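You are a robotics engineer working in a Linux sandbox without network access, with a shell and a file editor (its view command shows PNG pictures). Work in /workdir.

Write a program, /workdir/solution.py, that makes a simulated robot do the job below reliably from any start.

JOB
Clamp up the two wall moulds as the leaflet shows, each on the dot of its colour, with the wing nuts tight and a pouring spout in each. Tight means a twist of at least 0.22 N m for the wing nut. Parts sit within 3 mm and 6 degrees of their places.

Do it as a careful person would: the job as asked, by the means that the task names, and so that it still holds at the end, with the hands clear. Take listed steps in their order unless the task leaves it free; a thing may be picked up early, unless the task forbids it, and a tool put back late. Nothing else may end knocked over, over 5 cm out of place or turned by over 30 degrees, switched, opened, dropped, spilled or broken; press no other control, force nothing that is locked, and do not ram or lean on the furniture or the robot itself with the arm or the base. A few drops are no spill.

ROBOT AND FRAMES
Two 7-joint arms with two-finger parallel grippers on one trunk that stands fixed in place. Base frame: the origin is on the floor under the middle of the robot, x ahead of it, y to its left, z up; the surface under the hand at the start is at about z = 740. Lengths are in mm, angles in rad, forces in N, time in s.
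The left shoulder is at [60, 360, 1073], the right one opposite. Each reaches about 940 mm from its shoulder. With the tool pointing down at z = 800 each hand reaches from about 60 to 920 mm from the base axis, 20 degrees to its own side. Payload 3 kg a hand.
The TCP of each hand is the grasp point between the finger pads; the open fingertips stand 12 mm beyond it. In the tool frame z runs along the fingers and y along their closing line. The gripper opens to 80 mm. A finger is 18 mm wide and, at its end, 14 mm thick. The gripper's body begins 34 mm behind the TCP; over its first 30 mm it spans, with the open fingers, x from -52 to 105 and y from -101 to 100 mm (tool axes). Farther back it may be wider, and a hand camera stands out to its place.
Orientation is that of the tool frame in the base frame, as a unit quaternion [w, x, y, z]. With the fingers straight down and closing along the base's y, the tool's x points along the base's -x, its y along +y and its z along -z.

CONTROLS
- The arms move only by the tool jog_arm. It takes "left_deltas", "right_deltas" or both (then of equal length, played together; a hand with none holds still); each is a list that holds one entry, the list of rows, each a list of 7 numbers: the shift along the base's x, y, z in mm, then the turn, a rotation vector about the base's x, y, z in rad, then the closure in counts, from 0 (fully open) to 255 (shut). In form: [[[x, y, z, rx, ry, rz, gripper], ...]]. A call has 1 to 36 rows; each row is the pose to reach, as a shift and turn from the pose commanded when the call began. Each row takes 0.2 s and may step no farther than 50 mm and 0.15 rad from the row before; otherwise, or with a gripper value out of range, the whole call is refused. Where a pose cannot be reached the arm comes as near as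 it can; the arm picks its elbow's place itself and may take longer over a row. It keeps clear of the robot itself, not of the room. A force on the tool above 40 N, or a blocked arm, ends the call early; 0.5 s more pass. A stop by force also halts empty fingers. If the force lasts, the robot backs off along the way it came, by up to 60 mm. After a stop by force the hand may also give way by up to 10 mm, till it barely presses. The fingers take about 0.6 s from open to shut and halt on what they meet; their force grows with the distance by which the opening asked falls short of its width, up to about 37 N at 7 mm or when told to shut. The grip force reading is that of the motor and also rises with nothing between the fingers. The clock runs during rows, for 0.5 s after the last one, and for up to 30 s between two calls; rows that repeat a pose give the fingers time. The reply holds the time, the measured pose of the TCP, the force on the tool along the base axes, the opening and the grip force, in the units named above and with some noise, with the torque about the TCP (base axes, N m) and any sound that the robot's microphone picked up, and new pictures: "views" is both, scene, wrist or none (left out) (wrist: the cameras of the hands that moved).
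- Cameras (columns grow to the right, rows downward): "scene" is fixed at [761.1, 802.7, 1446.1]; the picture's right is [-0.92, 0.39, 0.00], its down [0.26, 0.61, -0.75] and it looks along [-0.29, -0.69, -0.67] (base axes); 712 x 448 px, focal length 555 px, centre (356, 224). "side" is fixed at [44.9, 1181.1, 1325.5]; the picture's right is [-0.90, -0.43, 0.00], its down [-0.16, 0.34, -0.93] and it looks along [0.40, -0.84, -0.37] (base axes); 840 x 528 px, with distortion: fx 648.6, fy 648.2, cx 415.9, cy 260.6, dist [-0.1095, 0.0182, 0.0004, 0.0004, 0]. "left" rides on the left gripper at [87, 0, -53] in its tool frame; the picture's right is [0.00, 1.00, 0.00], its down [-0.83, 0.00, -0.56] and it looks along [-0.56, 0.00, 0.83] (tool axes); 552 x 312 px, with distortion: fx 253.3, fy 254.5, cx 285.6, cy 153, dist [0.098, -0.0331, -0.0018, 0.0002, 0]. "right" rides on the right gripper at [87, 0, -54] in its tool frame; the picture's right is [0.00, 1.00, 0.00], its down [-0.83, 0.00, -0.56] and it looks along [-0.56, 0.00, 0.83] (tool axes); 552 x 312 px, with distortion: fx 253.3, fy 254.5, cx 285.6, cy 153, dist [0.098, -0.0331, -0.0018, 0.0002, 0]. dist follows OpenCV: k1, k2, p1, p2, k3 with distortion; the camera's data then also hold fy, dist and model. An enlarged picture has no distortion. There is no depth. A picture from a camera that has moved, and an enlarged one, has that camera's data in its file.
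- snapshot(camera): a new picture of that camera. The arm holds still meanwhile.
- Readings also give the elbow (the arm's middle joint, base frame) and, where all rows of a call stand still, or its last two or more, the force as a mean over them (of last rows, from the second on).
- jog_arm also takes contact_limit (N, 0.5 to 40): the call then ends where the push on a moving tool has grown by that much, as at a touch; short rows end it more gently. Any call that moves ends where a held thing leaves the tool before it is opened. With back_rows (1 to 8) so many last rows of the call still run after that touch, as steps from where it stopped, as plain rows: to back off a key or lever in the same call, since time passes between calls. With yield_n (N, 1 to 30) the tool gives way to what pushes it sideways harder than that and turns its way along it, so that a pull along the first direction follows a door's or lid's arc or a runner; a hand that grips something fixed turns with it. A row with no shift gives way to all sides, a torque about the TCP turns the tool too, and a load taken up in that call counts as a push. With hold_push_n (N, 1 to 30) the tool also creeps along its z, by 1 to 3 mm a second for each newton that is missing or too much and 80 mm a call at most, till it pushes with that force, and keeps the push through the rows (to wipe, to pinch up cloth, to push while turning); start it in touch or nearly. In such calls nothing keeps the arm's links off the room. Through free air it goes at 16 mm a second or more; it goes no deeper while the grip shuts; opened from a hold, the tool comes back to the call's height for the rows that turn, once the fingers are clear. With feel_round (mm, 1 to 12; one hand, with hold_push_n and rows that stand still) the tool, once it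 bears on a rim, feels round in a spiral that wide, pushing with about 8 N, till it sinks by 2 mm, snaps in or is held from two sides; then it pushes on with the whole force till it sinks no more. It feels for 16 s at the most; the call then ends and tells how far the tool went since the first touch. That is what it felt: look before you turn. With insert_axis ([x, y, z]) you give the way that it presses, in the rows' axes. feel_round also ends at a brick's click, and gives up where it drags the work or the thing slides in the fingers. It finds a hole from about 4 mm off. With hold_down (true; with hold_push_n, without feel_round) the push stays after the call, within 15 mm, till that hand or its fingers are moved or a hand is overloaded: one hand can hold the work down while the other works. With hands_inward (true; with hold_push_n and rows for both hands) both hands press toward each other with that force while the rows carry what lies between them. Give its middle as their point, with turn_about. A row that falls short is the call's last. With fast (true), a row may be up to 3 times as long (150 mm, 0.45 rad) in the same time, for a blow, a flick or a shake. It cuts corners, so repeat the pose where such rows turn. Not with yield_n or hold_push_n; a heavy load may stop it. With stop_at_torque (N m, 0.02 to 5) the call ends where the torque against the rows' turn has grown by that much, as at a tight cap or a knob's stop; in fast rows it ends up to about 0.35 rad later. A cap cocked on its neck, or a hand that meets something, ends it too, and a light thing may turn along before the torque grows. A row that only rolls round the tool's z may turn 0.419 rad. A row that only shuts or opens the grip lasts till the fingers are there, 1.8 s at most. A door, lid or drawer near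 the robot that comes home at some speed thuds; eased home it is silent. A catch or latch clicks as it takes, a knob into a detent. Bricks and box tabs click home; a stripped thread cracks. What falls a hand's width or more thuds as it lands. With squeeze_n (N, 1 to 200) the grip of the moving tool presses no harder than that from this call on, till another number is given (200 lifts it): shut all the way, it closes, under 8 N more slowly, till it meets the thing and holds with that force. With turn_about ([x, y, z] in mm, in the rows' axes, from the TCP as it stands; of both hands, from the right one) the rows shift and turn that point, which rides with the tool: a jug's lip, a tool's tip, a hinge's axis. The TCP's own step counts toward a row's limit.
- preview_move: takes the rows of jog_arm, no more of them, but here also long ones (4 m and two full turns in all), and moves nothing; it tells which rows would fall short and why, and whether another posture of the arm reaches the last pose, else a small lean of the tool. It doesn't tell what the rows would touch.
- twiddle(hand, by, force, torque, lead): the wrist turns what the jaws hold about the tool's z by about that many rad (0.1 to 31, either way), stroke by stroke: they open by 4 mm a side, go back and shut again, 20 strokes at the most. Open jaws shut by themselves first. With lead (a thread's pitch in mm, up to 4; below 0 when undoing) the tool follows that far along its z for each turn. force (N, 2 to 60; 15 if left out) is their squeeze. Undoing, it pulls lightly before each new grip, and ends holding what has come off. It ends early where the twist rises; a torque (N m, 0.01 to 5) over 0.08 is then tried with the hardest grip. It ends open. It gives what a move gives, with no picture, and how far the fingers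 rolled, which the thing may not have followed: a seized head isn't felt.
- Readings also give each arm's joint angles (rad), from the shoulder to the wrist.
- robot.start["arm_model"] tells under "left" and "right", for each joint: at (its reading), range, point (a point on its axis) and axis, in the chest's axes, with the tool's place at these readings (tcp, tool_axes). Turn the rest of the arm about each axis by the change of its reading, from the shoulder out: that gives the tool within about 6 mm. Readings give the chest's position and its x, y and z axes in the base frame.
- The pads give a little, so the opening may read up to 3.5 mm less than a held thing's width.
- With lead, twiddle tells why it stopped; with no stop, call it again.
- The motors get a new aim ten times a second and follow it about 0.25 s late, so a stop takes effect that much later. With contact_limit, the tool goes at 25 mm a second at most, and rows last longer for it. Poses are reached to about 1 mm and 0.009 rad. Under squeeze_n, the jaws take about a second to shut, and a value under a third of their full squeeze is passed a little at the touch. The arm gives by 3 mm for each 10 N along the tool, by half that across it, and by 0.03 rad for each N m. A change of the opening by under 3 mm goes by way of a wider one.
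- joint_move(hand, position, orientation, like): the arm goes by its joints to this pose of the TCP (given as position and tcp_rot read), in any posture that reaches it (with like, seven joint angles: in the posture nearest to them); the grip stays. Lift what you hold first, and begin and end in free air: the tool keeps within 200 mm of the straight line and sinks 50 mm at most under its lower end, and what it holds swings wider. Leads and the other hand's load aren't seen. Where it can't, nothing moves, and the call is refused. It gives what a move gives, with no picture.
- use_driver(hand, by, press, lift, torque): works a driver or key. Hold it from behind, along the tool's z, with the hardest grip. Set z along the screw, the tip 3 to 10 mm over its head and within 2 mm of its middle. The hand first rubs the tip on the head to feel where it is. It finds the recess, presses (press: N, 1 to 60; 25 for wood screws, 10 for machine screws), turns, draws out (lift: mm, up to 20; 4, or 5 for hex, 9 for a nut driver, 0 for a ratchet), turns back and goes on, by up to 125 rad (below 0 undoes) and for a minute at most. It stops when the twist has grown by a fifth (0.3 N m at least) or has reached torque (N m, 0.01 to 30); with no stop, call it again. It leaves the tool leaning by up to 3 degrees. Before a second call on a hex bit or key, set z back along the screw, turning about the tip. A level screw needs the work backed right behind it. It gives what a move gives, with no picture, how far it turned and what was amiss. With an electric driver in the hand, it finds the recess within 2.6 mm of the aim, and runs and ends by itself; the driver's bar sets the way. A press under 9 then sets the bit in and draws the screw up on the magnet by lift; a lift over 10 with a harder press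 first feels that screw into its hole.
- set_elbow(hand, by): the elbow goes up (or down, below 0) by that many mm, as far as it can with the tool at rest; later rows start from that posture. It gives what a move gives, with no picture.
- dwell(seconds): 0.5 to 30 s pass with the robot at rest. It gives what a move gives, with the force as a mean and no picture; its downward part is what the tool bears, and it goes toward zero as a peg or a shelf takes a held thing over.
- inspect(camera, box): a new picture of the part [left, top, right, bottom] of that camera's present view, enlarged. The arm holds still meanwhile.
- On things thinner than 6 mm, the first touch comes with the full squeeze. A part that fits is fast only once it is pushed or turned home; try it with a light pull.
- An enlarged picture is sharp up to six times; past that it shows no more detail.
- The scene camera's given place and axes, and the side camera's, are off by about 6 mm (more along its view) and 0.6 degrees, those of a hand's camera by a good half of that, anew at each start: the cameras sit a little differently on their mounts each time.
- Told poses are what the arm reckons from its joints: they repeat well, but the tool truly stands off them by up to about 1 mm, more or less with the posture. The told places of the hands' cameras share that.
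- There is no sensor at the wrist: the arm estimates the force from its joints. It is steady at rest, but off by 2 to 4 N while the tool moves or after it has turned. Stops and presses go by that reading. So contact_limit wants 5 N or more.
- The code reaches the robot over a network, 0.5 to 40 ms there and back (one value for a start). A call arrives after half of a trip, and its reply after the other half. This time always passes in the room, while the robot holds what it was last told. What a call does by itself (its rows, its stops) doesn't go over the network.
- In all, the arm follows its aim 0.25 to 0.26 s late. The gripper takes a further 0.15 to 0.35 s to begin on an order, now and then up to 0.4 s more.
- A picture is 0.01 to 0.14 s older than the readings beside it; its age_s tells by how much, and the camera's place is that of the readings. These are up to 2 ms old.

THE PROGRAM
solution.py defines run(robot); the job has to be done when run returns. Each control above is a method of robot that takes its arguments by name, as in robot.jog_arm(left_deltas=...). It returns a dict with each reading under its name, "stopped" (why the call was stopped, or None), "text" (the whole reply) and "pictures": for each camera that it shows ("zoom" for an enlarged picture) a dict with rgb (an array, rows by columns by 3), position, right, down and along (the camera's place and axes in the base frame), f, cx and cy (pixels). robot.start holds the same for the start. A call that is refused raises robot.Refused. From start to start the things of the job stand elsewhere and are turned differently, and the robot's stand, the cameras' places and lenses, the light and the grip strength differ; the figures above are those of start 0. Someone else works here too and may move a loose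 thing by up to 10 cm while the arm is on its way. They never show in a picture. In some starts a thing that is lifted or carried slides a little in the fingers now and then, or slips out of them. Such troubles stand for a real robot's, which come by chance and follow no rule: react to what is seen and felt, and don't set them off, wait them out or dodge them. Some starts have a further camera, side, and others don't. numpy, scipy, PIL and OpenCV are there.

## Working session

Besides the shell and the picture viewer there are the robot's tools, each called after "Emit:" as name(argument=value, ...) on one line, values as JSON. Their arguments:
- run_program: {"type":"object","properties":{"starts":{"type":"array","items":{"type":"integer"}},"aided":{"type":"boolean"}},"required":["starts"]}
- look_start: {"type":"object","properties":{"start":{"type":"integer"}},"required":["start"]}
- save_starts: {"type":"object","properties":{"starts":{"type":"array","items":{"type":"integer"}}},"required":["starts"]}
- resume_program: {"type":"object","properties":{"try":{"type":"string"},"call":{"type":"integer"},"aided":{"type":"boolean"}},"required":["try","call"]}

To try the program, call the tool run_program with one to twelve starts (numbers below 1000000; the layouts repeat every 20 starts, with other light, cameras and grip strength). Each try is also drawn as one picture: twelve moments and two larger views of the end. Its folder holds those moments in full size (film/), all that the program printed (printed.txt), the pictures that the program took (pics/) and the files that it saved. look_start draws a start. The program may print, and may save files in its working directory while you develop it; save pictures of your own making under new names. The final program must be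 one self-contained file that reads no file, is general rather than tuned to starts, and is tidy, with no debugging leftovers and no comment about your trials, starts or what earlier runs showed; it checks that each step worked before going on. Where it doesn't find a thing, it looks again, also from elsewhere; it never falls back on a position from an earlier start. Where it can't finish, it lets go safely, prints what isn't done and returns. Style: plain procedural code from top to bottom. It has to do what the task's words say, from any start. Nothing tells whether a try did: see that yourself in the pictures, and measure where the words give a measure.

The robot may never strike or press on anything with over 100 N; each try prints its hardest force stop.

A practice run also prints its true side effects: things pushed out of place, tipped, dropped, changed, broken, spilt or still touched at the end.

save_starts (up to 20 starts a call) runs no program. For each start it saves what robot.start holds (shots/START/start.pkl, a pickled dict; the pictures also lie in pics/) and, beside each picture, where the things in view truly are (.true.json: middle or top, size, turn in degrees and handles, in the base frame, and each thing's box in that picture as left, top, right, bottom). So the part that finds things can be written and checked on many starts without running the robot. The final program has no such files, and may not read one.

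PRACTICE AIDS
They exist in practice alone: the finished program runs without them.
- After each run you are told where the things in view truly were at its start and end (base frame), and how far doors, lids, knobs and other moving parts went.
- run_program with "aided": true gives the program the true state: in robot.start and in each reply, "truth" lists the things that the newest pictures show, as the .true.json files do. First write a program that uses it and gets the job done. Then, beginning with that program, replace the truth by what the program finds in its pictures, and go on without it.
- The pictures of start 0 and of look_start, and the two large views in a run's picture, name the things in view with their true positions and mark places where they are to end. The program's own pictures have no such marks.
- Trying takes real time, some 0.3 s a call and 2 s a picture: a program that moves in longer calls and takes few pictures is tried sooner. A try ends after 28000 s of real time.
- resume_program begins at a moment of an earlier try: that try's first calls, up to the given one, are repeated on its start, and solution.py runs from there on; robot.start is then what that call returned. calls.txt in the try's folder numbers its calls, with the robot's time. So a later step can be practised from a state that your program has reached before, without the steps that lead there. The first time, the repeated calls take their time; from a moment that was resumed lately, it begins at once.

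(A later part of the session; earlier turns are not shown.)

```bash
cd /workdir; cat src/j_hands.py
```

```text
# ---------------------------------------------------------------- picking up and putting down

# How far each kind of part goes down from where it first meets its pins, keys, studs or hole.
ENTRIES = {"keyed": 7.0, "holed": 5.0, "bar": 22.0, "nut": 4.0, "spout": 20.0}
# How far a part may sink when it is let go because the fingertips have touched down first.
DROP = 2.5


def corners_of(name, pose):
    return apply(pose, shape_of(name)["corners"])


def above(hand, tool):
    return shift(z=max(55, -cruise_room(hand, [tool])[0])) @ tool


def drawn_back(tool):
    return shift(*25 * way_out(tool)) @ tool


def rise(hand):
    back = drawn_back(state["aim"][hand])
    return move(hand, back, above(hand, back), stride=14, free=False)


def feel(hand, target, limit=8.0, pace=1.0):
    """Goes toward the target in short rows till something is touched, and tells whether it was."""
    start = state["aim"][hand]
    count = int(min(norm((target - start)[:3, 3]) / pace + 1, 36))
    poses = between(hand, start, target, np.arange(1, count + 1) / count)
    return bool(send(hand, poses, contact_limit=limit)["stopped"])


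def arrive(hand, tool):
    """Feels the way to a tool pose, and tells whether the hand got there."""
    return any(not feel(hand, tool, 9, 2.5) or norm((tool_pose(hand) - tool)[:3, 3]) < 3 for _ in range(2))


def last_look(hand, name):
    """Makes sure that a thing under the hand still lies where it did, if enough of it shows from there."""
    pose = state["poses"][name]
    shape, others = (assembly(), all_but(name, *state["placed"])) if name == "plate" else (shape_of(name), all_but(name))
    view = picture(hand, corners_of(name, pose), 20)
    if len(seen_edges(view, shape, pose, others)) > 60 and not accept(
            name, [best_fit(shape, [[pose]], [view], others, spread=3, leeway=(3, 3, 3, 0.1, 0.1, 0.1))], 0.42):
        raise Trouble(f"the {name} is no longer where it was")


def reach_for(hand, name, grasp, gap):
    """Brings the fingers to just above their place on a thing, and gives that place."""
    state["handled"] = name
    travel(hand, above(hand, drawn_back(state["poses"][name] @ grasp)))
    grip(hand, gap)
    last_look(hand, name)
    move(hand, drawn_back(state["poses"][name] @ grasp), stride=14)
    last_look(hand, name)
    move(hand, drawn_back(state["poses"][name] @ grasp))
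    return state["poses"][name] @ grasp


def take_hold(hand, tool, width, squeeze=200):
    """Feels the way to the tool pose and shuts the fingers there. Tells whether they hold a thing so wide."""
    gap = state["gap"][hand]
    if not arrive(hand, tool):
        return False
    grip(hand, 0, squeeze_n=squeeze)
    held = fills(hand, width)
    if not held:
        grip(hand, gap)
    return held


def fills(hand, width):
    return max(width - 4.5, 0.8) < reading(hand, "opening") < width + 2.5


def measure_seat(hand):
    """Sees how the part sits in the fingers now. Where too little of it shows, it is taken to sit as before."""
    name, seat, width = state["held"][hand]
    if not fills(hand, width):
        raise Trouble(f"the {name} has slipped from the fingers")
    views = [picture(hand, corners_of(name, tool_pose(hand) @ seat), 25)]
    shape, tool = shape_of(name), views[0]["tool"]
    if not is_small(name):  # the flat pads keep flat sides from rolling
        shape = {**shape, "freedom": np.array([1, 1, 1, 1e-3, 1, 1])}
        seat = seat @ turn(x=np.arctan(seat[1, 2] / seat[1, 1]))
    slid = [[tool @ turn(y=pitch) @ shift(x, 0, z) @ seat for x in (-7, 0, 7) for z in (-3, 0, 3, 6)]
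            for pitch in np.linspace(-0.5, 0.5, 11)]
    if "nut" in name:
        slid += [[tool @ shift(z=z) @ seat @ turn(z=yaw) for z in (0, 3)] for yaw in np.linspace(-0.5, 0.5, 9)]
    same, other = (best_fit(shape, groups, views, spread=4.5, grain=0.6 if "nut" in name else 1)
                   for groups in ([[tool @ seat]], slid))
    pose, hits = other if merit(other) > merit(same) and other[1].mean() > same[1].mean() + 0.05 else same
    if hits.mean() > (0.55 if is_small(name) else 0.42) and hits.sum() > 45:
        state["held"][hand] = name, inv(tool) @ pose, width


def held_grasp(hand):
    _, seat, width = state["held"][hand]
    return inv(seat)[None], np.array([width]), 0


def pick(hand, name, number):
    grasp, width, _ = (values[number] for values in GRASPS[kind_of(name)])
    gap = rate((state["poses"][name] @ grasp)[None], width[None], obstacles(name))[1][0]
    tool = reach_for(hand, name, grasp, gap)
    if not take_hold(hand, tool, width, 25 if "spout" in name else 200):
        state["misgivings"][name] += 3 * (norm((GRASPS[kind_of(name)][0] - grasp)[:, :3, 3]) < 5)
        raise Trouble(f"the fingers did not get hold of the {name}")
    seat = inv(tool_pose(hand)) @ state["poses"].pop(name)
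    state["held"][hand], state["tries"] = (name, seat, width), 0
    rise(hand)
    measure_seat(hand)


def hover(hand, pose, lift):
    """Brings the held part to a pose, lifted by a vector, and gives the opening with which to let go there."""
    maps = obstacles()
    for stage in ("above", "near", "there"):
        costs, gaps = grasp_costs(shift(z=DROP) @ pose[None], held_grasp(hand), maps)
        if np.isinf(costs[HANDS.index(hand)]).all():
            raise Trouble(f"the {state['held'][hand][0]} sits badly in the fingers")
        tool = shift(*lift) @ pose @ inv(state["held"][hand][1])
        if stage == "above":
            travel(hand, above(hand, shift(z=-25) @ tool))
        elif move(hand, tool, stride=12)["stopped"]:
            raise Trouble(f"the {hand} hand was stopped ({state['reading']['stopped']})")
        if stage != "there":
            measure_seat(hand)
    return gaps[0, 0]


def let_go(hand, gap):
    name, seat, _ = state["held"].pop(hand)
    state["poses"][name] = tool_pose(hand) @ seat
    grip(hand, gap)
    rise(hand)


def set_down(hand, poses, onward):
    """Puts the held part down at the cheapest of the poses, and sees how it lies."""
    name, maps = state["held"][hand][0], obstacles()
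    costs = grasp_costs(shift(z=DROP) @ poses, held_grasp(hand), maps)[0][HANDS.index(hand), :, 0] + onward
    if np.isinf(costs).all():
        raise Trouble(f"the {name} cannot be put down as it sits in the fingers")
    pose = poses[costs.argmin()]
    gap = hover(hand, pose, 10 * UP)
    grounded = headroom(maps[0], corners_of(name, pose)) < DROP
    feel(hand, shift(z=-4 if grounded else 1) @ pose @ inv(state["held"][hand][1]), 6)
    let_go(hand, gap)
    look_again(name)


def put_away(hand):
    """Lowers what the hand holds onto free ground by touch alone, and lets go."""
    name, seat, _ = state["held"][hand]
    tools = np.array([shift(*middle_of(name, pose)[:2], CRUISE) @ turn(z=yaw_of(pose @ inv(seat) @ DOWN)) @ DOWN
                      for pose in rests(name, obstacles(), every=False)[:, 0]])
    costs = rate(shift(z=-65) @ tools, np.full(len(tools), 68), obstacles())[0][HANDS.index(hand)]
    travel(hand, above(hand, tools[costs.argmin()]))
    for _ in range(3):
        if feel(hand, shift(z=-90) @ state["aim"][hand], 8, 2.5):
            break
    let_go(hand, min(reading(hand, "opening") + 24, 80))


def sink(hand, home, axis):
    """Lowers the held part along an axis, feeling round for the way where it catches. Tells whether it gets home."""
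    def short():
        return (tool_pose(hand) - home)[:3, 3] @ axis

    progress = np.inf
    for _ in range(7):
        if progress < 1:
            send(hand, [state["aim"][hand]] * 3, hold_push_n=8, feel_round=3.5, insert_axis=(-axis).tolist())
        before = short()
        touched = feel(hand, shift(*-(before + 6) * axis) @ state["aim"][hand])
        if short() < 1.5 or not fills(hand, state["held"][hand][2]):
            return touched and short() > -4.5 and fills(hand, state["held"][hand][2])
        progress = before - short()
    return False


def put_in(hand, goal):
    """Puts the held part into its place on the plate, and gives the opening to let go with."""
    name = state["held"][hand][0]
    for yaw in (0, 0.007, -0.007):
        tool = state["poses"]["plate"] @ goal @ inv(state["held"][hand][1])
        sight_plate(hand, tool, goal, 150 if name == "bar" else 70)
        place = state["poses"]["plate"] @ goal @ turn(z=yaw)
        gap = hover(hand, place, next(depth + 5 for word, depth in ENTRIES.items() if word in name) * place[:3, 2])
        start = state["aim"][hand]
        if sink(hand, place @ inv(state["held"][hand][1]), place[:3, 2]):
            return gap
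        move(hand, shift(z=(start - state["aim"][hand])[2, 3]) @ state["aim"][hand], stride=6)
    raise Trouble(f"the {name} does not go into its place")


def nearest_goal(name):
    """The goal that is nearest to where a part lies, and how far its corners are from it."""
    own, corners = inv(state["poses"]["plate"]) @ state["poses"][name], shape_of(name)["corners"]
    if is_small(name):
        goal = PLACES[name] @ turn(z=yaw_of(own))
        goal[2, 3] = np.clip(own[2, 3], BAR_TOP, STUD_TOP - 2) if "nut" in name else goal[2, 3]
    else:
        goal = max(goals(name), key=lambda goal: goal[:3, 0] @ own[:3, 0])
    return goal, norm(apply(own, corners) - apply(goal, corners)).max()


def check_placed(name):
    """Counts the part as placed if it is seen in its place, and tells whether it is."""
    views, plate = look_again(name), state["poses"]["plate"]
    dragged = shift(*(state["poses"][name] - plate @ nearest_goal(name)[0])[:2, 3]) @ plate
    refit_plate(views, things([name]), [dragged])
    goal, miss = nearest_goal(name)
    if miss < 3.5:
        state["placed"][name] = goal
    return miss < 3.5


# ---------------------------------------------------------------- sliding what cannot be lifted

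RUN_UP = 8.0
NO_GRASP = 40.0  # the least cost of a slide after which a part still cannot be gripped
LEANS = np.array([turn(z=yaw) @ turn(y=pitch) @ DOWN for yaw in circle(24) for pitch in np.linspace(-0.9, 0.9, 13)])


def handles():
    """Tool poses and widths for a hold on the plate's middle stud, or on the nut that is on it."""
    if "nut 1" in state["placed"]:
        tools, widths, extra = GRASPS["nut"]
        return state["poses"]["nut 1"] @ tools[extra < 0.5], widths[extra < 0.5]
    point = apply(state["poses"]["plate"], [0, 0, STUD_TOP + 5 if "bar" in state["placed"] else 62])
    return shift(*point) @ LEANS, np.full(len(LEANS), 6.0)


def behind(name, ahead):
    """Tool poses and widths for shut fingertips just behind a part's middle: low down, or high up to tip it over."""
    pose, axes = state["poses"][name], turn(z=np.arctan2(ahead[1], ahead[0]))
    frame = shift(*middle_of(name, pose)[:2]) @ axes
    part = apply(inv(frame) @ pose, skin_of(shape_of(name), 3))
    rear = part[(np.abs(part[:, 1]) < 15) & (part[:, 0] < 0)]
    tools, steep = [], not is_small(name) and abs(pose[2, 2]) < 0.7
    tips = [rear[:, 2].max() - 8] if steep else [part[:, 2].min() + 5, max(part[:, 2].min() + 14, rear[:, 2].min() + 5)]
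    for lean, tip in itertools.product(LEANS, tips):
        fingers = apply(lean, finger_skins(0)[0])
        lift = tip - fingers[:, 2].min()
        fingers = fingers[fingers[:, 2] + lift < rear[:, 2].max()]
        if tip < rear[:, 2].max() - 5:
            x, y, _ = fingers[fingers[:, 0] > fingers[:, 0].max() - 1.5].mean(0)
            tools.append(frame @ shift(rear[:, 0].min() - RUN_UP - x, -y, lift) @ lean)
    return np.reshape(tools, (-1, 4, 4)), np.zeros(len(tools))


def tried(pose, ways):
    """How many earlier slides each of the ways would repeat or undo."""
    return sum(unit(ways) @ unit(way) > 0.95 for start, way in state["slides"] if norm((start - pose)[:3, 3]) < 12)


def choose_tipping(name):
    """The slide that strokes down the wings of a nut on its side, so that it comes to rest on them and rolls no more."""
    pose, width = state["poses"][name], 23.0
    frame = shift(*pose[:3, 3] + 8 * pose[2, 0] * pose[:3, 0] * (1 - UP)) @ turn(z=np.arctan2(pose[1, 2], pose[0, 2]))
    tools = np.array([frame @ shift(11.3, 0, 9.6) @ turn(y=-lean) @ shift(9.2 * np.sign(lean), 0, 12.4) @ turn(z=yaw) @ DOWN
                      for lean in (0.1, 0.35, 0.6, -0.7) for yaw in circle(2)])
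    way = frame[:3, :3] @ [10.5, 0, -13]
    costs = rate(shift(*way) @ tools, np.full(len(tools), width - 2), obstacles(name))[0]
    hand, number = np.unravel_index(costs.argmin(), costs.shape)
    return costs.min() if tried(pose, way) < 2 else np.inf, HANDS[hand], inv(pose) @ tools[number], width, way


def choose_slide(name, ends, costs):
    """Cost, hand, grasp, width and way of the best slide toward one of the poses, by 90 mm at most."""
    pose, pushed, best = state["poses"][name], name != "plate", (np.inf,)
    ways = ways_to(name, ends)
    costs = costs + norm(ways) / 30 + 8 * tried(pose, ways)
    later = obstacles(name) if pushed else obstacles(name, *state["placed"])
    first = obstacles() if pushed else obstacles(name, "nut 1")
    for k in np.argsort(costs):
        if best[0] <= costs[k] + 1.5:
            break
        tools, widths = behind(name, ways[k]) if pushed else handles()
        start = costs[k] + rate(tools, widths, first)[0]
        for length in set(np.minimum(norm(ways[k]), [35, 90])) if np.isfinite(start).any() else ():
            way = (length + pushed * RUN_UP) * unit(ways[k])
            total = start + sum(rate(shift(*way * part) @ tools, widths, later)[0] for part in (0.33, 0.67, 1)) / 3
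            total += 3 * (length < min(norm(ways[k]), 90))
            hand, number = np.unravel_index(total.argmin(), total.shape)
            if total.min() < best[0]:
                best = total.min(), HANDS[hand], inv(pose) @ tools[number], widths[number], way
    return best


def slide(name, cost, *choice):
    """Slides a thing as chosen: the plate by its middle stud, a part by a push from the side."""
    if np.isinf(cost):
        raise Trouble(f"the {name} cannot be got at")
    (hand, grasp, width, way), pushed = choice, name != "plate"
    state["slides"].append((state["poses"][name], way))
    tool = reach_for(hand, name, grasp, width if pushed else width + 14)
    if not (arrive(hand, tool) if pushed else take_hold(hand, tool, width)):
        raise Trouble(f"the fingers did not get at the {name}")
    feel(hand, shift(*way) @ state["aim"][hand], 18 if pushed else 25, 3)
    moved = (tool_pose(hand) - tool)[:3, 3] - pushed * RUN_UP * unit(way)
    state["poses"][name] = shift(*moved[:2]) @ state["poses"][name]
    state["slides"].append((state["poses"][name], -way))
    if pushed:
        move(hand, shift(*-4 * unit(way)) @ state["aim"][hand], free=False)
    else:
        grip(hand, width + 14)
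    rise(hand)
```

```bash
cd /workdir; cat src/k_nuts.py src/z_run.py src/b_arm.py
```

```text
# ---------------------------------------------------------------- wing nuts

PITCH = 1.0
TWIST = 0.4  # N m that a nut is to bear, well over the 0.22 that is asked


def nut_angle(hand, pose):
    """The wrist's angle for a tool or nut pose, as stud_tool counts it."""
    return wrap(yaw_of(pose @ DOWN) + SIDE[hand] * np.pi / 2)


def stroke(hand, angle, pace, **options):
    """Turns the gripped nut clockwise on its stud by the angle, following the thread."""
    plate, start = state["poses"]["plate"], state["aim"][hand]
    axis = shift(*start[:3, 3] - plate[:3, 3]) @ plate
    if hand in state["held"]:
        axis[:3, 3] = (start @ state["held"][hand][1])[:3, 3]
    angles = np.linspace(0, angle, int(angle / pace) + 2)[1:]
    poses = [axis @ turn(z=-a) @ shift(z=-PITCH * a / (2 * np.pi)) @ inv(axis) @ start for a in angles]
    return send(hand, poses, **options)


def roll_to(hand, tool):
    """Takes the open fingers round the nut to the tool pose."""
    angle = nut_angle(hand, state["aim"][hand]) - nut_angle(hand, tool)
    for part in (0.5, 0.5) if abs(angle) > 3.1 else (1,):
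        angles = np.linspace(0, part * angle, int(abs(part * angle) / 0.39) + 2)[1:]
        send(hand, [state["aim"][hand] @ turn(z=a) for a in angles])
    move(hand, tool, stride=10)


def watch_nut(hand, name):
    """With the hand over a nut: measures where the plate is, and how the nut stands on its stud."""
    nut = state["placed"].pop(name)
    views = [picture(hand, apply(state["poses"]["plate"] @ nut, box(-40, 40, -40, 40, -10, 20)))]
    seen = refit_plate(views, things([name]), leeway=(3, 3, 1, 0.003, 0.003, 0.05))
    stud = state["poses"]["plate"] @ shift(PLACES[name][0, 3], 0, nut[2, 3])
    groups = [[stud @ shift(z=z) @ turn(z=yaw) for yaw in circle(24, np.pi)] for z in (-1.5, 0, 1.5)]
    if seen and not accept(name, [best_fit(SHAPES["nut"], groups, views, things(["plate"]), spread=2.7, grain=0.6,
                                           leeway=(0.3, 0.3, 3, 0.02, 0.02, 0.3))], 0.35):
        raise Trouble(f"the {name} is not to be seen on its stud")
    state["placed"][name] = inv(state["poses"]["plate"]) @ state["poses"][name]
    if not seen:
        raise Trouble("the plate is no longer where it was")
    return state["placed"][name]


def twist_reading(hand):
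    return np.mean([call("dwell", seconds=0.5)[f"{hand}_ft_torque"][2] for _ in range(4)])


def start_nut(hand):
    """Gives the nut that is held on its stud its first half turn."""
    name, seat, _ = state["held"][hand]
    stroke(hand, 3.1, 0.14, stop_at_torque=0.6)
    state["poses"][name] = tool_pose(hand) @ seat
    state["placed"][name] = inv(state["poses"]["plate"]) @ state["poses"][name]
    del state["held"][hand]
    grip(hand, NUT_GAP)


def go_to_nut(name):
    """Lowers the open fingers of the better placed hand round a nut on its stud, and tells which hand that is."""
    plate = state["poses"]["plate"]
    costs = sweep_costs([plate], name, obstacles(name, "plate"))[:, 0] + [0.5 * parked(hand) for hand in HANDS]
    if np.isinf(costs).all():
        raise Trouble(f"the {name} is out of reach")
    hand = HANDS[costs.argmin()]
    travel(hand, above(hand, stud_tool(hand, plate, name, np.pi / 2)))
    grip(hand, NUT_GAP, squeeze_n=200)
    height = watch_nut(hand, name)[2, 3]
    tool = stud_tool(hand, state["poses"]["plate"], name, np.pi / 2, height + 2)
    if not arrive(hand, tool):
        raise Trouble(f"the fingers met something on their way round the {name}")
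    return hand


def feel_tight(hand, room, stride, limit):
    """Turns the gripped nut on in short steps till the torque reads the limit or stays high, and gives that reading."""
    strained = 0
    while room > 0.05:
        step = min(0.1 if strained else stride, room)
        stroke(hand, step, 0.12, stop_at_torque=1.0)
        room -= step
        if strained or reading(hand, "ft_torque")[2] > 0.25:
            twist = twist_reading(hand)
            strained = strained + 1 if twist > 0.27 else 0
            if twist > limit or strained > 8:
                return twist
    return None


def screw(hand, name):
    """Turns a nut down stroke by stroke till it bears the twist. That eases the other nuts, unless it hardly turns."""
    nut, turned_by, limit = watch_nut(hand, name), 0.0, TWIST + 0.17
    for _ in range(24):
        angle = wrap(nut_angle(hand, state["poses"][name]) - SWEEP + np.pi / 2, np.pi) + SWEEP - np.pi / 2
        roll_to(hand, stud_tool(hand, state["poses"]["plate"], name, angle, max(nut[2, 3], BAR_TOP)))
        grip(hand, 0)
        room, loaded = min(angle + SWEEP, 3.1), None
        if nut[2, 3] > BAR_TOP + 2.2 and name not in state["down"]:
            stroke(hand, room, 0.39, stop_at_torque=0.6)
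        else:
            loaded = feel_tight(hand, room, 0.15 if name in state["down"] else 0.35, limit)
        rolled = angle - nut_angle(hand, tool_pose(hand))
        grip(hand, NUT_GAP)
        before, nut = nut, watch_nut(hand, name)
        turned_by += rolled + wrap(yaw_of(before) - yaw_of(nut) - rolled, np.pi)
        if loaded is not None and nut[2, 3] < BAR_TOP + 2.2:
            state["down"].add(name)
            if loaded - twist_reading(hand) > TWIST:
                state["tight"] = {name} | (state["tight"] if turned_by < 0.3 else set())
                return rise(hand)
            limit = min(limit + 0.08, 2 * TWIST)
    raise Trouble(f"the {name} does not come tight")


# ---------------------------------------------------------------- the job

MOST_STEPS = 40  # for any one part, setbacks included


def begin(robot):
    state.update(robot=robot, reading=robot.start, poses={}, placed={}, held={}, handled=None, tries=0)
    state.update(calibrated=False, down=set(), tight=set(), slides=[])
    state["misgivings"] = {name: np.zeros(len(GRASPS[kind_of(name)][0])) for name in PLACES}
    state["arms"] = {hand: arm_model(robot.start, hand) for hand in HANDS}
    state["lens"] = {hand: robot.start["pictures"][hand] for hand in HANDS}
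    state["aim"] = {hand: tool_pose(hand) for hand in HANDS}
    state["mount"], state["gap"], state["landings"] = (dict.fromkeys(HANDS, value) for value in (MOUNT, 80.0, 1))


def to_do():
    """The parts that still need work, in order. Nuts that were eased are tightened again before the spouts go in."""
    names = [name for name in PLACES if name not in (state["tight"] if "nut" in name else state["placed"])]
    return sorted(names, key=lambda name: ("spout" in name, name in state["down"]))


def share_out():
    """Names like parts so that each goes to the place on its own side, or stays in the place where it is."""
    def cost(poses):
        places = [state["poses"]["plate"] @ PLACES[name] for name in names]
        ways = np.array([norm((place - pose)[:2, 3]) for place, pose in zip(places, poses)])
        return (ways ** 2 + 1e6 * (ways > 6)).sum()

    for kind in ("nut", "spout"):
        names = [name for name in loose() if kind in name]
        state["poses"].update(zip(names, min(itertools.permutations(pose for _, pose in things(names)), key=cost)))


def site_costs(plates, spare):
    """What it costs to turn all nuts for each pose of the plate, with so much reach and room for the hand to spare."""
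    maps, plates = obstacles("plate", *PLACES), shift(spare) @ plates
    body = np.vstack([apply(PLACES[name] @ shift(z=HALF_HEIGHT - 4) @ DOWN, BODY_SKIN) for name in named("keyed")])
    costs = np.max([sweep_costs(plates, name, maps).min(0) for name in named("nut")], 0)
    return np.where(headroom(maps[BODY_MARGIN], apply_all(plates, body)) > 3, costs, np.inf)


def overlaps(name, plates, border):
    """For each pose of the plate, whether the part reaches into its outline, widened by the border."""
    points = apply_all(inv(plates) @ state["poses"][name], skin_of(shape_of(name), 5))
    return (np.abs(points[..., :2]) < SHAPES["plate"]["corners"][:, :2].max(0) + border).all(2).any(1)


def bring_plate_near():
    """Slides the plate to where all nuts can be turned, or clears away a part that stops it from going there."""
    ends = slides("plate", obstacles("plate", *PLACES), 1, 0)
    costs = np.minimum(site_costs(ends, 9), site_costs(ends, 5) + 1)
    if np.isinf(costs).all():
        raise Trouble("the plate cannot be brought into reach")
    halfway = (ends + levelled("plate", state["poses"]["plate"])) / 2
    met = {name: overlaps(name, halfway, 1) | overlaps(name, ends, 1) for name in loose()}
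    best = np.argmin(costs + norm(ways_to("plate", ends)) / 20 + 3 * sum(met.values()))
    for name in met:
        if met[name][best]:
            return fetch(name, direct=False)
    slide("plate", *choose_slide("plate", ends, np.where(sum(met.values()), np.inf, costs)))
    return survey()


def in_the_way(current):
    """A part that should be moved first: it lies on the plate or keeps the hand off, or the moulds would shut it in."""
    plate = state["poses"]["plate"]
    blocked = not placeable(current, obstacles(current)) and placeable(current, obstacles(*loose()))
    distances = {name: norm(corners_of(name, state["poses"][name]) - (plate @ PLACES[current])[:3, 3]).min()
                 for name in loose() if name != current}
    for name in sorted(distances, key=distances.get):
        before = [(shape_of(part), plate @ PLACES[part]) for part in itertools.takewhile(name.__ne__, PLACES)]
        near = norm((state["poses"][name] - plate)[:3, 3]) < 280
        shut_in = near and not graspable(name, obstacles(*loose(), more=before)) and graspable(name, obstacles(name))
        if blocked or shut_in or overlaps(name, plate[None], -6).any():
            return name
    return None


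def get_at(name):
    """Pushes a part toward where it can be gripped, squarely if it can, or clears away another part that hinders it."""
    pose, maps = state["poses"][name], obstacles(name)
    movable = [other for other in loose() if other != name and graspable(other, obstacles(other))]
    for other in movable:
        if graspable(name, obstacles(name, other)):
            return fetch(other, direct=False)
    ends = slides(name, maps, 0.65, 1)
    there, farther = (grasp_costs(shift(x) @ ends, GRASPS[kind_of(name)], maps)[0].min((0, 2)) for x in (0, 10))
    costs = np.minimum(there + np.minimum(farther, 12), NO_GRASP + norm(ends[:, :2, 3] - [560, 0]) / 8)
    x, y, z = np.abs(unit(ways_to(name, ends)) @ pose[:3, :3]).T
    choice = choose_slide(name, ends, costs + 8 * (x * y - z))
    for other in movable:
        if choice[0] > NO_GRASP and norm(corners_of(name, pose) - state["poses"][other][:3, 3]).min() < 130:
            return fetch(other, direct=False)
    slide(name, *choice)
    return look_again(name)


def fetch(name, direct=True):
    """Does one move toward holding a part as its place needs: picks it up, puts it down anew, or gets at it."""
    if rolls(name, state["poses"][name]) and np.isfinite(choose_tipping(name)[0]):
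        slide(name, *choose_tipping(name))
        return look_again(name)
    route = plan(name, direct)
    if not route:
        return get_at(name)
    hand, number, stops = route
    pick(hand, name, number)
    return stops and set_down(hand, *stops)


def set_aside(hand):
    pairs = rests(state["held"][hand][0], obstacles(), every=True)
    set_down(hand, pairs[:, 0], 8 * norm((pairs[:, 0] - np.eye(4))[:, :3, 2]))


def deliver(hand, name):
    """Puts the held part into its place, or down on the table if it cannot go there as it sits in the fingers."""
    held = state["held"][hand][0]
    costs = goal_costs(held, held_grasp(hand), obstacles(), DROP)[0][HANDS.index(hand), :, 0]
    if held != name or np.isinf(costs).all():
        return set_aside(hand)
    gap = put_in(hand, goals(name)[costs.argmin()])
    if "nut" in name:
        start_nut(hand)
        return screw(hand, name)
    let_go(hand, gap)
    if not check_placed(name):
        raise Trouble(f"the {name} does not sit in its place")


def advance(name):
    """Does the next thing that is needed to get the part into its place."""
    share_out()
    if state["held"]:
        deliver(next(iter(state["held"])), name)
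    elif missing([name]):
        raise Trouble(f"the {name} has not been found")
    elif "spout" not in name and np.isinf(site_costs([state["poses"]["plate"]], 0 if state["placed"] else 4)):
        bring_plate_near()
    elif name in state["placed"]:
        screw(go_to_nut(name), name)
    elif nearest_goal(name)[1] > 6 or not check_placed(name):
        other = in_the_way(name)
        fetch(other or name, direct=other is None)


def free_hands(keep):
    """Opens fingers that are shut on a fixed thing and puts away what is held, unless it may be kept and sits well."""
    for hand in HANDS:
        opening = reading(hand, "opening")
        if opening < 0.8:
            state["held"].pop(hand, None)
        elif hand not in state["held"] and state["gap"][hand] == 0:
            grip(hand, min(opening + 12, 80))
        elif hand in state["held"] and not (keep and fills(hand, state["held"][hand][2])):
            put_away(hand)


def recover(setbacks):
    """After a setback, a part that is still held gets two more tries; otherwise the table is looked over anew."""
    call("dwell", seconds=1)
    state["tries"] += 1
    free_hands(keep=state["tries"] < 3)
    if not state["held"]:
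        survey((0, 0, -60, 50, -30, 25)[setbacks % 6])


def run(robot):
    begin(robot)
    steps, setbacks, sure = dict.fromkeys(PLACES, 0), dict.fromkeys(PLACES, 0), False
    while to_do() and max(steps.values()) < MOST_STEPS:
        name = to_do()[0]
        sure = attempt(advance, name) if sure else attempt(recover, setbacks[name])
        steps[name] += 1
        setbacks[name] += not sure
    attempt(free_hands, False)
    for hand in sorted(HANDS, key=parked):
        attempt(travel, hand, PARK[hand])
    print(f"Not done: {', '.join(to_do())}" if to_do() else "Both moulds are clamped up.")

# ---------------------------------------------------------------- arms

def call(name, **arguments):
    reply = getattr(state["robot"], name)(**arguments)
    if "left_position" in reply:
        state["reading"] = reply
    return reply


def reading(hand, name):
    return np.array(state["reading"][f"{hand}_{name}"], float)


def tool_pose(hand):
    pose = shift(*reading(hand, "position"))
    pose[:3, :3] = Rotation.from_quat(np.roll(reading(hand, "tcp_rot"), -1)).as_matrix()
    return pose


def arm_model(start, hand):
    """Joint axes and tool pose of an arm in the base frame."""
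    told = start["arm_model"][hand]
    chest = shift(*start["chest position"])
    chest[:3, :3] = np.transpose(start["chest axes"])
    tool = shift(*told["tcp"])
    tool[:3, :3] = np.transpose(told["tool_axes"])
    limits = np.array(told["range"]) + [0.15, -0.15]
    limits[3, 0] = 0.74  # short of the stretched elbow, where the arm loses its way
    limits[5, 0] = 0.25  # short of the stretched wrist
    return {"at": np.array(told["at"]), "limits": limits, "tool": chest @ tool,
            "points": apply(chest, told["point"]), "axes": unit(np.array(told["axis"]) @ chest[:3, :3].T)}


def forward(hand, joints):
    """Tool poses, joint axes and points on them, for rows of joint angles."""
    arm = state["arms"][hand]
    motion = np.tile(np.eye(4), (len(joints), 1, 1))
    step = motion.copy()
    axes, points = [], []
    for axis, point, angle in zip(arm["axes"], arm["points"], (joints - arm["at"]).T):
        axes.append(motion[:, :3, :3] @ axis)
        points.append(motion[:, :3, :3] @ point + motion[:, :3, 3])
        step[:, :3, :3] = Rotation.from_rotvec(np.outer(angle, axis)).as_matrix()
        step[:, :3, 3] = point - step[:, :3, :3] @ point
        motion = motion @ step
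    return motion @ arm["tool"], np.stack(axes, 1), np.stack(points, 1)


def solve_arm(hand, poses):
    """Elbow-up joint angles for tool poses, and which of the poses are in safe reach."""
    arm = state["arms"][hand]
    poses = np.reshape(poses, (-1, 4, 4))
    low, high = arm["limits"].T
    free = [0, 1, 3, 4, 5]
    joints = np.tile([0, 0.5, 0, 1.8, 0, 1.0, 0], (len(poses), 1))
    for _ in range(16):
        tool, axes, points = forward(hand, joints)
        miss = np.hstack([poses[:, :3, 3] - tool[:, :3, 3], 300 * (poses[:, :3, 2] - tool[:, :3, 2])])
        rates = np.concatenate([np.cross(axes, tool[:, None, :3, 3] - points),
                                300 * np.cross(axes, tool[:, None, :3, 2])], 2)[:, free]
        step = np.linalg.solve(rates @ rates.transpose(0, 2, 1) + 25 * np.eye(5), rates @ miss[..., None])[..., 0]
        joints[:, free] += step / np.maximum(1, np.abs(step).max(1, keepdims=True) / 0.4)
        joints = np.clip(joints, low, high)
    have, want = tool[:, :3, 0], poses[:, :3, 0]
    roll = np.arctan2((np.cross(have, want) * axes[:, 6]).sum(1), (have * want).sum(1))
    middle = (low[6] + high[6]) / 2
    joints[:, 6] = middle + wrap(roll - middle)
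    return joints, (norm(miss) < 0.5) & (joints[:, 6] > low[6]) & (joints[:, 6] < high[6])


def roll_sign(hand):
    """+1 where the last joint counts a roll about the tool's z as positive."""
    arm = state["arms"][hand]
    return np.sign(arm["axes"][6] @ arm["tool"][:3, 2])


def between(hand, start, end, fractions):
    """Poses on the straight way from start to end, rolling the way that the wrist allows."""
    first, last = solve_arm(hand, [start, end])[0][:, 6]
    roll = roll_sign(hand) * (last - first)
    rest = rotvec(end @ turn(z=-roll) @ inv(start))
    poses = []
    for part in fractions:
        pose = turn(*rest * part) @ start @ turn(z=roll * part)
        pose[:3, 3] = start[:3, 3] + part * (end[:3, 3] - start[:3, 3])
        poses.append(pose)
    return poses


def send(hand, poses, gaps=None, free=False, **options):
    """One jog through the poses. The pose last ordered is kept up to date from where the tool lands in free air."""
    start = state["aim"][hand]
    gaps = gaps or [state["gap"][hand]] * len(poses)
    rows = [[*(pose[:3, 3] - start[:3, 3]).tolist(), *rotvec(pose @ inv(start)).tolist(),
             float(np.clip(255 * (1 - gap / 80), 0, 255))] for pose, gap in zip(poses, gaps)]
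    reply = call("jog_arm", **{f"{hand}_deltas": [rows]}, **options)
    state["gap"][hand] = gaps[-1]
    off = inv(poses[-1]) @ tool_pose(hand)
    if reply["stopped"] or "hold_push_n" in options or "yield_n" in options:
        state["aim"][hand], state["landings"][hand] = tool_pose(hand), 0
    elif free:
        state["landings"][hand] = min(state["landings"][hand] + 1, 5)
        state["aim"][hand] = nudge(poses[-1], np.r_[off[:3, 3], rotvec(off)] / state["landings"][hand])
    else:
        state["aim"][hand] = poses[-1]
    return reply


def move(hand, *targets, stride=40.0, free=True, **options):
    """Straight moves through the targets, easing in and out, at most stride mm a row."""
    poses = [state["aim"][hand]]
    for target in targets:
        rough = between(hand, poses[-1], target, np.linspace(0, 1, 9))
        angle = 8 * max(norm(rotvec(b @ inv(a))) for a, b in zip(rough, rough[1:]))
        count = int(1.3 * max(norm(target[:3, 3] - poses[-1][:3, 3]) / stride, angle / 0.13)) + 1
        even = np.arange(1, count + 1) / count
        poses += between(hand, poses[-1], target, even - 0.3 * np.sin(2 * np.pi * even) / (2 * np.pi))
    poses = poses[1:] + poses[-1:]
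    while poses:
        start = state["aim"][hand]
        count = next((k for k, pose in enumerate(poses[:36]) if norm(rotvec(pose @ inv(start))) > 2.4), 36)
        reply = send(hand, poses[:count], free=free and len(poses) <= count, **options)
        if reply["stopped"]:
            break
        poses = poses[count:]
    return reply


def lift_elbow(hand):
    """Brings the elbow back up where it has crept to the side, toward the wall or the other arm."""
    if abs(reading(hand, "joint angles")[2]) > 0.33:
        call("set_elbow", hand=hand, by=120)
        state["aim"][hand], state["landings"][hand] = tool_pose(hand), 0


def grip(hand, gap, **options):
    return send(hand, [state["aim"][hand]], [gap], **options)
```

```bash
cd /workdir; cat src/g_look.py; sed -n 150,200p src/e_vision.py; cat src/a_head.py | sed -n 1,40p; cat exp/cal.py; cat exp/fake.py
```

```text
# ---------------------------------------------------------------- looking

def picture(hand, points, margin=6):
    """A view of the hand's camera, enlarged to the part that holds the points."""
    lens = state["lens"][hand]
    size = np.array(lens["rgb"].shape[1::-1], float)
    seen = apply(inv(tool_pose(hand) @ state["mount"][hand]), points)
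    rays = np.clip(seen / np.maximum(seen[:, 2:], 1), [-1.3, -1.3, 1], [1.3, 1.3, 1])
    matrix = np.array([[lens["f"], 0, lens["cx"]], [0, lens.get("fy", lens["f"]), lens["cy"]], [0, 0, 1]])
    pixels = cv2.projectPoints(rays, np.zeros(3), np.zeros(3), matrix, lens.get("dist"))[0][:, 0]
    low, high = np.clip(pixels.min(0) - margin, 0, size), np.clip(pixels.max(0) + margin, 0, size)
    extent = size * np.clip(((high - low) / size).max(), 1 / 6, 1)
    corner = np.clip((low + high - extent) / 2, 0, size - extent)
    reply = call("inspect", camera=hand, box=[int(round(value)) for value in (*corner, *(corner + extent))])
    return make_view(hand, reply["pictures"]["zoom"])


def look(hand, point, distance, half, yaw=0.0, lean=0.0, side=0.0):
    """A view of what lies within half (x, y, z) of the point, from as near to the asked direction as the arm gets."""
    eye = turn(z=yaw) @ turn(x=side) @ turn(y=0.5 - lean) @ DOWN @ shift(*-MOUNT[:3, 3])
    eye = eye @ shift(*distance * np.array([np.sin(0.5), 0, -np.cos(0.5)]))
    hinge = unit(np.cross(UP, state["arms"][hand]["points"][0] - point))
    tools = np.array([shift(*point) @ turn(*hinge * tip) @ eye for tip in np.arange(0, 1.0, 0.08)])
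    joints, reached = solve_arm(hand, tools)
    usable = np.flatnonzero(reached & (joints[:, 3] > 0.9) & (cruise_room(hand, tools) > 0))
    if not len(usable):
        return []
    travel(hand, tools[usable[0]])
    return [picture(hand, point + box(-1, 1, -1, 1, -1, 1) * half)]


def look_twice(point, distance, half):
    hand = looker(point)
    return [view for side in (0.3, -0.3) for view in look(hand, point, distance, half, 0.0, 0.35, side * SIDE[hand])]


def looker(point):
    """The free hand that is best placed to look at the point."""
    return min(HANDS, key=lambda hand: 1000 * (hand in state["held"]) + 120 * parked(hand) - SIDE[hand] * point[1])


def calibrate(hand):
    """Finds how the hand's camera truly sits on it, from views of the plate from all sides."""
    shape, guess, side = SHAPES["plate"], state["poses"]["plate"], SIDE[hand]
    near = np.sign(guess[1, 0]) * side
    views = []
    for x, distance, yaw, lean, aside in ((60, 200, 1.4, 0.4, 0), (90, 190, 0, 0.5, -0.3), (0, 320, 0, 0.3, 0),
                                          (30, 190, 0, 0.3, 0.3), (50, 200, -1.6, 0.4, 0), (40, 300, -2.9, 0, 0),
                                          (70, 200, -2.9, 0.2, 0)):
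        views += look(hand, apply(guess, [near * x, 0, 25]), distance, (70, 70, 20), side * yaw, lean, side * aside)
    if len(views) < 5:
        raise Trouble(f"the {hand} hand could not look at the plate from enough sides")

    def residuals(values):
        return np.concatenate([misses(match, nudge(guess, values[:6]), match["view"]["tool"] @ nudge(MOUNT, values[6:]))
                               for match in matches])

    starts = [shift(z=z) @ guess @ turn(z=yaw) for z in (-12, 0, 12) for yaw in np.linspace(-0.06, 0.06, 5)]
    fits = [best_fit(shape, [starts], [view], spread=22, grain=1.4) for view in views]
    good = 0.8 * max(hits.mean() for _, hits in fits)
    matches = [{**match, "span": 40} for view, (pose, hits) in zip(views, fits) if hits.mean() > good
               for match in match_views(shape, pose, [view], (), 1)]
    steps = np.zeros(12)
    for reach in (3, 2, 1.5, 1, 0.7, 0.5):
        if len(matches) < 2:
            break
        steps = adjust(residuals, matches, steps, np.repeat([100, 1, 30, 0.05], 3))
        state["mount"][hand] = nudge(MOUNT, steps[6:])
        matches = match_views(shape, nudge(guess, steps[:6]), views, (), reach)
    if not accept("plate", [fit(shape, nudge(guess, steps[:6]), views, reaches=(0.5,))], 0.42):
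        state["mount"][hand] = MOUNT
        raise Trouble(f"the {hand} camera's views of the plate do not agree")


def assembly():
    return joined([(SHAPES["plate"], np.eye(4)), *((shape_of(name), pose) for name, pose in state["placed"].items())])


def accept(name, fits, least):
    """Notes the best of the fits as the thing's pose if a large enough share of its edges is seen."""
    good = [found for found in fits if found[1].mean() > least]
    if good:
        pose = max(good, key=lambda found: merit(found, least))[0]
        state["poses"][name] = settled(name, pose) if name in PLACES else pose
    if good and name == "plate":
        state["poses"].update({part: state["poses"]["plate"] @ pose for part, pose in state["placed"].items()})
    return bool(good)


def refit_plate(views, others=(), hints=(), spread=4.5, **options):
    """Measures the plate anew near its last pose or near the hints, and tells whether it is seen there."""
    groups = [[guess] for guess in (levelled("plate", state["poses"]["plate"]), state["poses"]["plate"], *hints)]
    return bool(views) and accept("plate", [best_fit(assembly(), groups, views, others, spread, **options)], 0.23)


def sight_plate(hand, tool, place, half):
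    """Measures the plate round a place on it from two sides, with the hand turned as it will be at the tool pose.

    The load is kept from going behind the plate, where it would be hard to get back if it fell."""
    whole, plate = assembly(), state["poses"]["plate"]
    wanted = np.abs(whole["points"][:, 0] - place[0, 3]) < half
    steps = np.arange(-135, 136, 45)
    tools = np.array([shift(*offset) @ tool for offset in grid(steps[steps <= 0], steps, 0).reshape(-1, 3)])
    tools[:, 2, 3] += np.maximum(70, -cruise_room(hand, tools))
    tools = tools[solve_arm(hand, tools)[1]]
    lens, scores, views = state["lens"][hand], [], []
    for pose in tools:
        view = {**lens, "hand": hand, "tool": pose, "centre": np.array([lens["cx"], lens["cy"]]),
                "near": fingers_at(pose, reading(hand, "opening")) + load_of(hand, pose)}
        scores.append(wanted[seen_edges(view, whole, plate)].sum() / norm((camera_of(view) - plate @ place)[:3, 3]))
    rays = unit((tools @ MOUNT - plate @ place)[:, :3, 3])
    first, second = (tools[np.argmax(scores * apart)] for apart in (1, norm(np.cross(rays, rays[np.argmax(scores)]))))
    for pose in sorted((first, second), key=lambda pose: norm((pose - state["aim"][hand])[:3, 3])):
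        travel(hand, pose)
        views.append(picture(hand, apply(plate, whole["points"][wanted])))
        views[-1]["near"] += load_of(hand, views[-1]["tool"])
    if not refit_plate(views):
        find_plate(look_twice(plate[:3, 3], 400, (180, 260, 0)))
        raise Trouble("the plate is no longer where it was")
    return pose, np.concatenate([hits_of(match, pose) for match in matches])


def merit(found, share=0.4):
    """How many edge points of a fit the pictures bear out, beyond that share of them."""
    return (found[1] - share).sum()


def edge_scores(view, shape, poses, others):
    """How well the picture bears out the shape's edges at each of some poses that lie close together."""
    chosen = seen_edges(view, shape, poses[len(poses) // 2], others)
    chosen = chosen[::len(chosen) // 160 + 1]
    if len(chosen) < 12:
        return np.zeros(len(poses))
    ways = shape["ways"][chosen] @ poses[:, :3, :3].transpose(0, 2, 1)
    pixels, across = edge_pixels(view, apply_all(poses, shape["points"][chosen]), ways)
    strength = np.maximum(edge_strength(view, pixels, across), 0) * inside(view, pixels)
    return (strength / (strength + 0.04)).mean(1)


def best_fit(shape, groups, views, others=(), spread=15.0, grain=1.0, **options):
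    """The best fit from the likeliest guesses of each group, each shifted on the level by up to spread mm."""
    def rough_views(size):
        return [coarse(view, groups[0][0][:3, 3], size) for view in views]

    def likeliest(poses):
        scores = sum(edge_scores(view, shape, poses, others) for view in rough)
        return poses[scores.argmax()], scores.max()

    steps = np.linspace(-spread, spread, 2 * int(spread / 1.5 / grain) + 1)
    shifts = np.array([shift(*offset) for offset in grid(steps, steps, 0).reshape(-1, 3)])
    rough = rough_views(grain)
    starts = [pose for guesses in groups for pose, _ in
              sorted((likeliest(shifts @ guess) for guess in guesses), key=lambda entry: -entry[1])[:2]]
    middle, chance = shape["corners"].mean(0), np.random.default_rng(0)
    radius = norm(shape["corners"] - middle).max()
    for size in np.geomspace(grain, 0.35, 5):
        rough = rough_views(size)
        steps = chance.normal(0, 0.7 * size, (100, 6)) * shape["freedom"] / np.repeat([1, radius], 3)
        jolts = np.array([nudge(shift(*middle), step) @ shift(*-middle) for step in (np.zeros(6), *steps)])
        ranked = sorted((likeliest(start @ jolts) for start in starts), key=lambda entry: -entry[1])
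        starts = [pose for pose, _ in ranked[:max(3, 2 * len(ranked) // 3)]]
    reaches = 1.5 * grain, grain, 1, 0.6
    return max((fit(shape, start, views, others, reaches, **options) for start in (*starts, groups[0][0])), key=merit)
"""Clamp up two wall moulds: keyed halves, holed halves, bar, wing nuts, pouring spouts.

Lengths are in mm and angles in rad. A pose is a 4 x 4 matrix in the base frame.
"""
import itertools

import cv2
import numpy as np
from scipy.spatial import ConvexHull
from scipy.spatial.transform import Rotation

HANDS = ("left", "right")
SIDE = {"left": 1, "right": -1}
UP = np.array([0.0, 0.0, 1.0])
TABLE = 740.0
AREA_LOW, AREA_HIGH = np.array([200, -640]), np.array([1160, 720])

state = {}


class Trouble(Exception):
    """A step did not work; it may be tried again."""


def attempt(step, *arguments):
    """Does a step, and tells whether it worked. A refused call or a search that comes up empty is a setback too."""
    try:
        step(*arguments)
    except (Trouble, state["robot"].Refused, LookupError, ValueError) as trouble:
        print(f"Setback: {trouble}")
        return False
    return True


# ---------------------------------------------------------------- poses

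def shift(x=0.0, y=0.0, z=0.0):
    pose = np.eye(4)
    pose[:3, 3] = x, y, z
    return pose
exec(open('/workdir/exp/fake.py').read())
def files(run): return sorted(glob.glob(f'runs/{run}/pics/*zoom.png'),key=lambda f:int(f.split('/')[-1].split('_')[0]))
def view_of(f,h,op=80):
    state['reading']={h+'_opening':op}; return make_view(h,loadpic(f))
def load(run):
    state.clear(); state.update(pickle.load(open(f'cases/{run}.init','rb')))
def V(run,n,h,op=80): return view_of(f'runs/{run}/pics/{n:03d}_zoom.png',h,op)
# replays a try's pictures through the program with a perfect fake arm
exec(open('/workdir/tools/off.py').read()); exec(open('/workdir/exp/hm.py').read())
def loadpic(f):
    p=json.load(open(f[:-3]+'json')); p={k:np.array(v) if isinstance(v,list) else v for k,v in p.items()}; p['rgb']=np.array(Image.open(f).convert('RGB')); return p
class Fake:
    class Refused(Exception): pass
    def __init__(s,run):
        s.start=pickle.load(open(f'shots/{int(run.split("start")[1])%20}/start.pkl','rb')); s.r=dict(s.start); s.files=sorted(glob.glob(run+'/pics/*zoom.png'),key=lambda f:int(f.split('/')[-1].split('_')[0]))
        for h in HANDS: s.start['pictures'][h]=loadpic(f'{run}/pics/000_{h}.png')
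        s.width=55; s.last=None
    def put(s,h,T): s.r[h+'_position']=T[:3,3]; s.r[h+'_tcp_rot']=np.roll(Rotation.from_matrix(T[:3,:3]).as_quat(),1); s.r[h+'_joint angles']=np.zeros(7)
    def jog_arm(s,**k):
        for h in HANDS:
            if h+'_deltas' in k:
                row=k[h+'_deltas'][0][-1]; A=state['aim'][h]; T=turn(*row[3:6])@A; T[:3,3]=A[:3,3]+row[:3]; s.put(h,T); s.r[h+'_opening']=s.width if row[6]>254 else 80*(1-row[6]/255)
        return {**s.r,'stopped':None}
    def dwell(s,**k): return {**s.r,'stopped':None}
    def inspect(s,camera,box):
        s.last=s.files.pop(0); p=loadpic(s.last); d=norm(p['position']-(tool_pose(camera)@MOUNT)[:3,3])
        if d>15: print('  DIVERGED',s.last[-13:],round(d))
        C=shift(*p['position']); C[:3,:3]=Rotation.from_matrix(np.column_stack([p[k] for k in ("right","down","along")])).as_matrix(); s.put(camera,C@inv(MOUNT)); state['reading']=dict(s.r,stopped=None)
        return {'pictures':{'zoom':p}}
```

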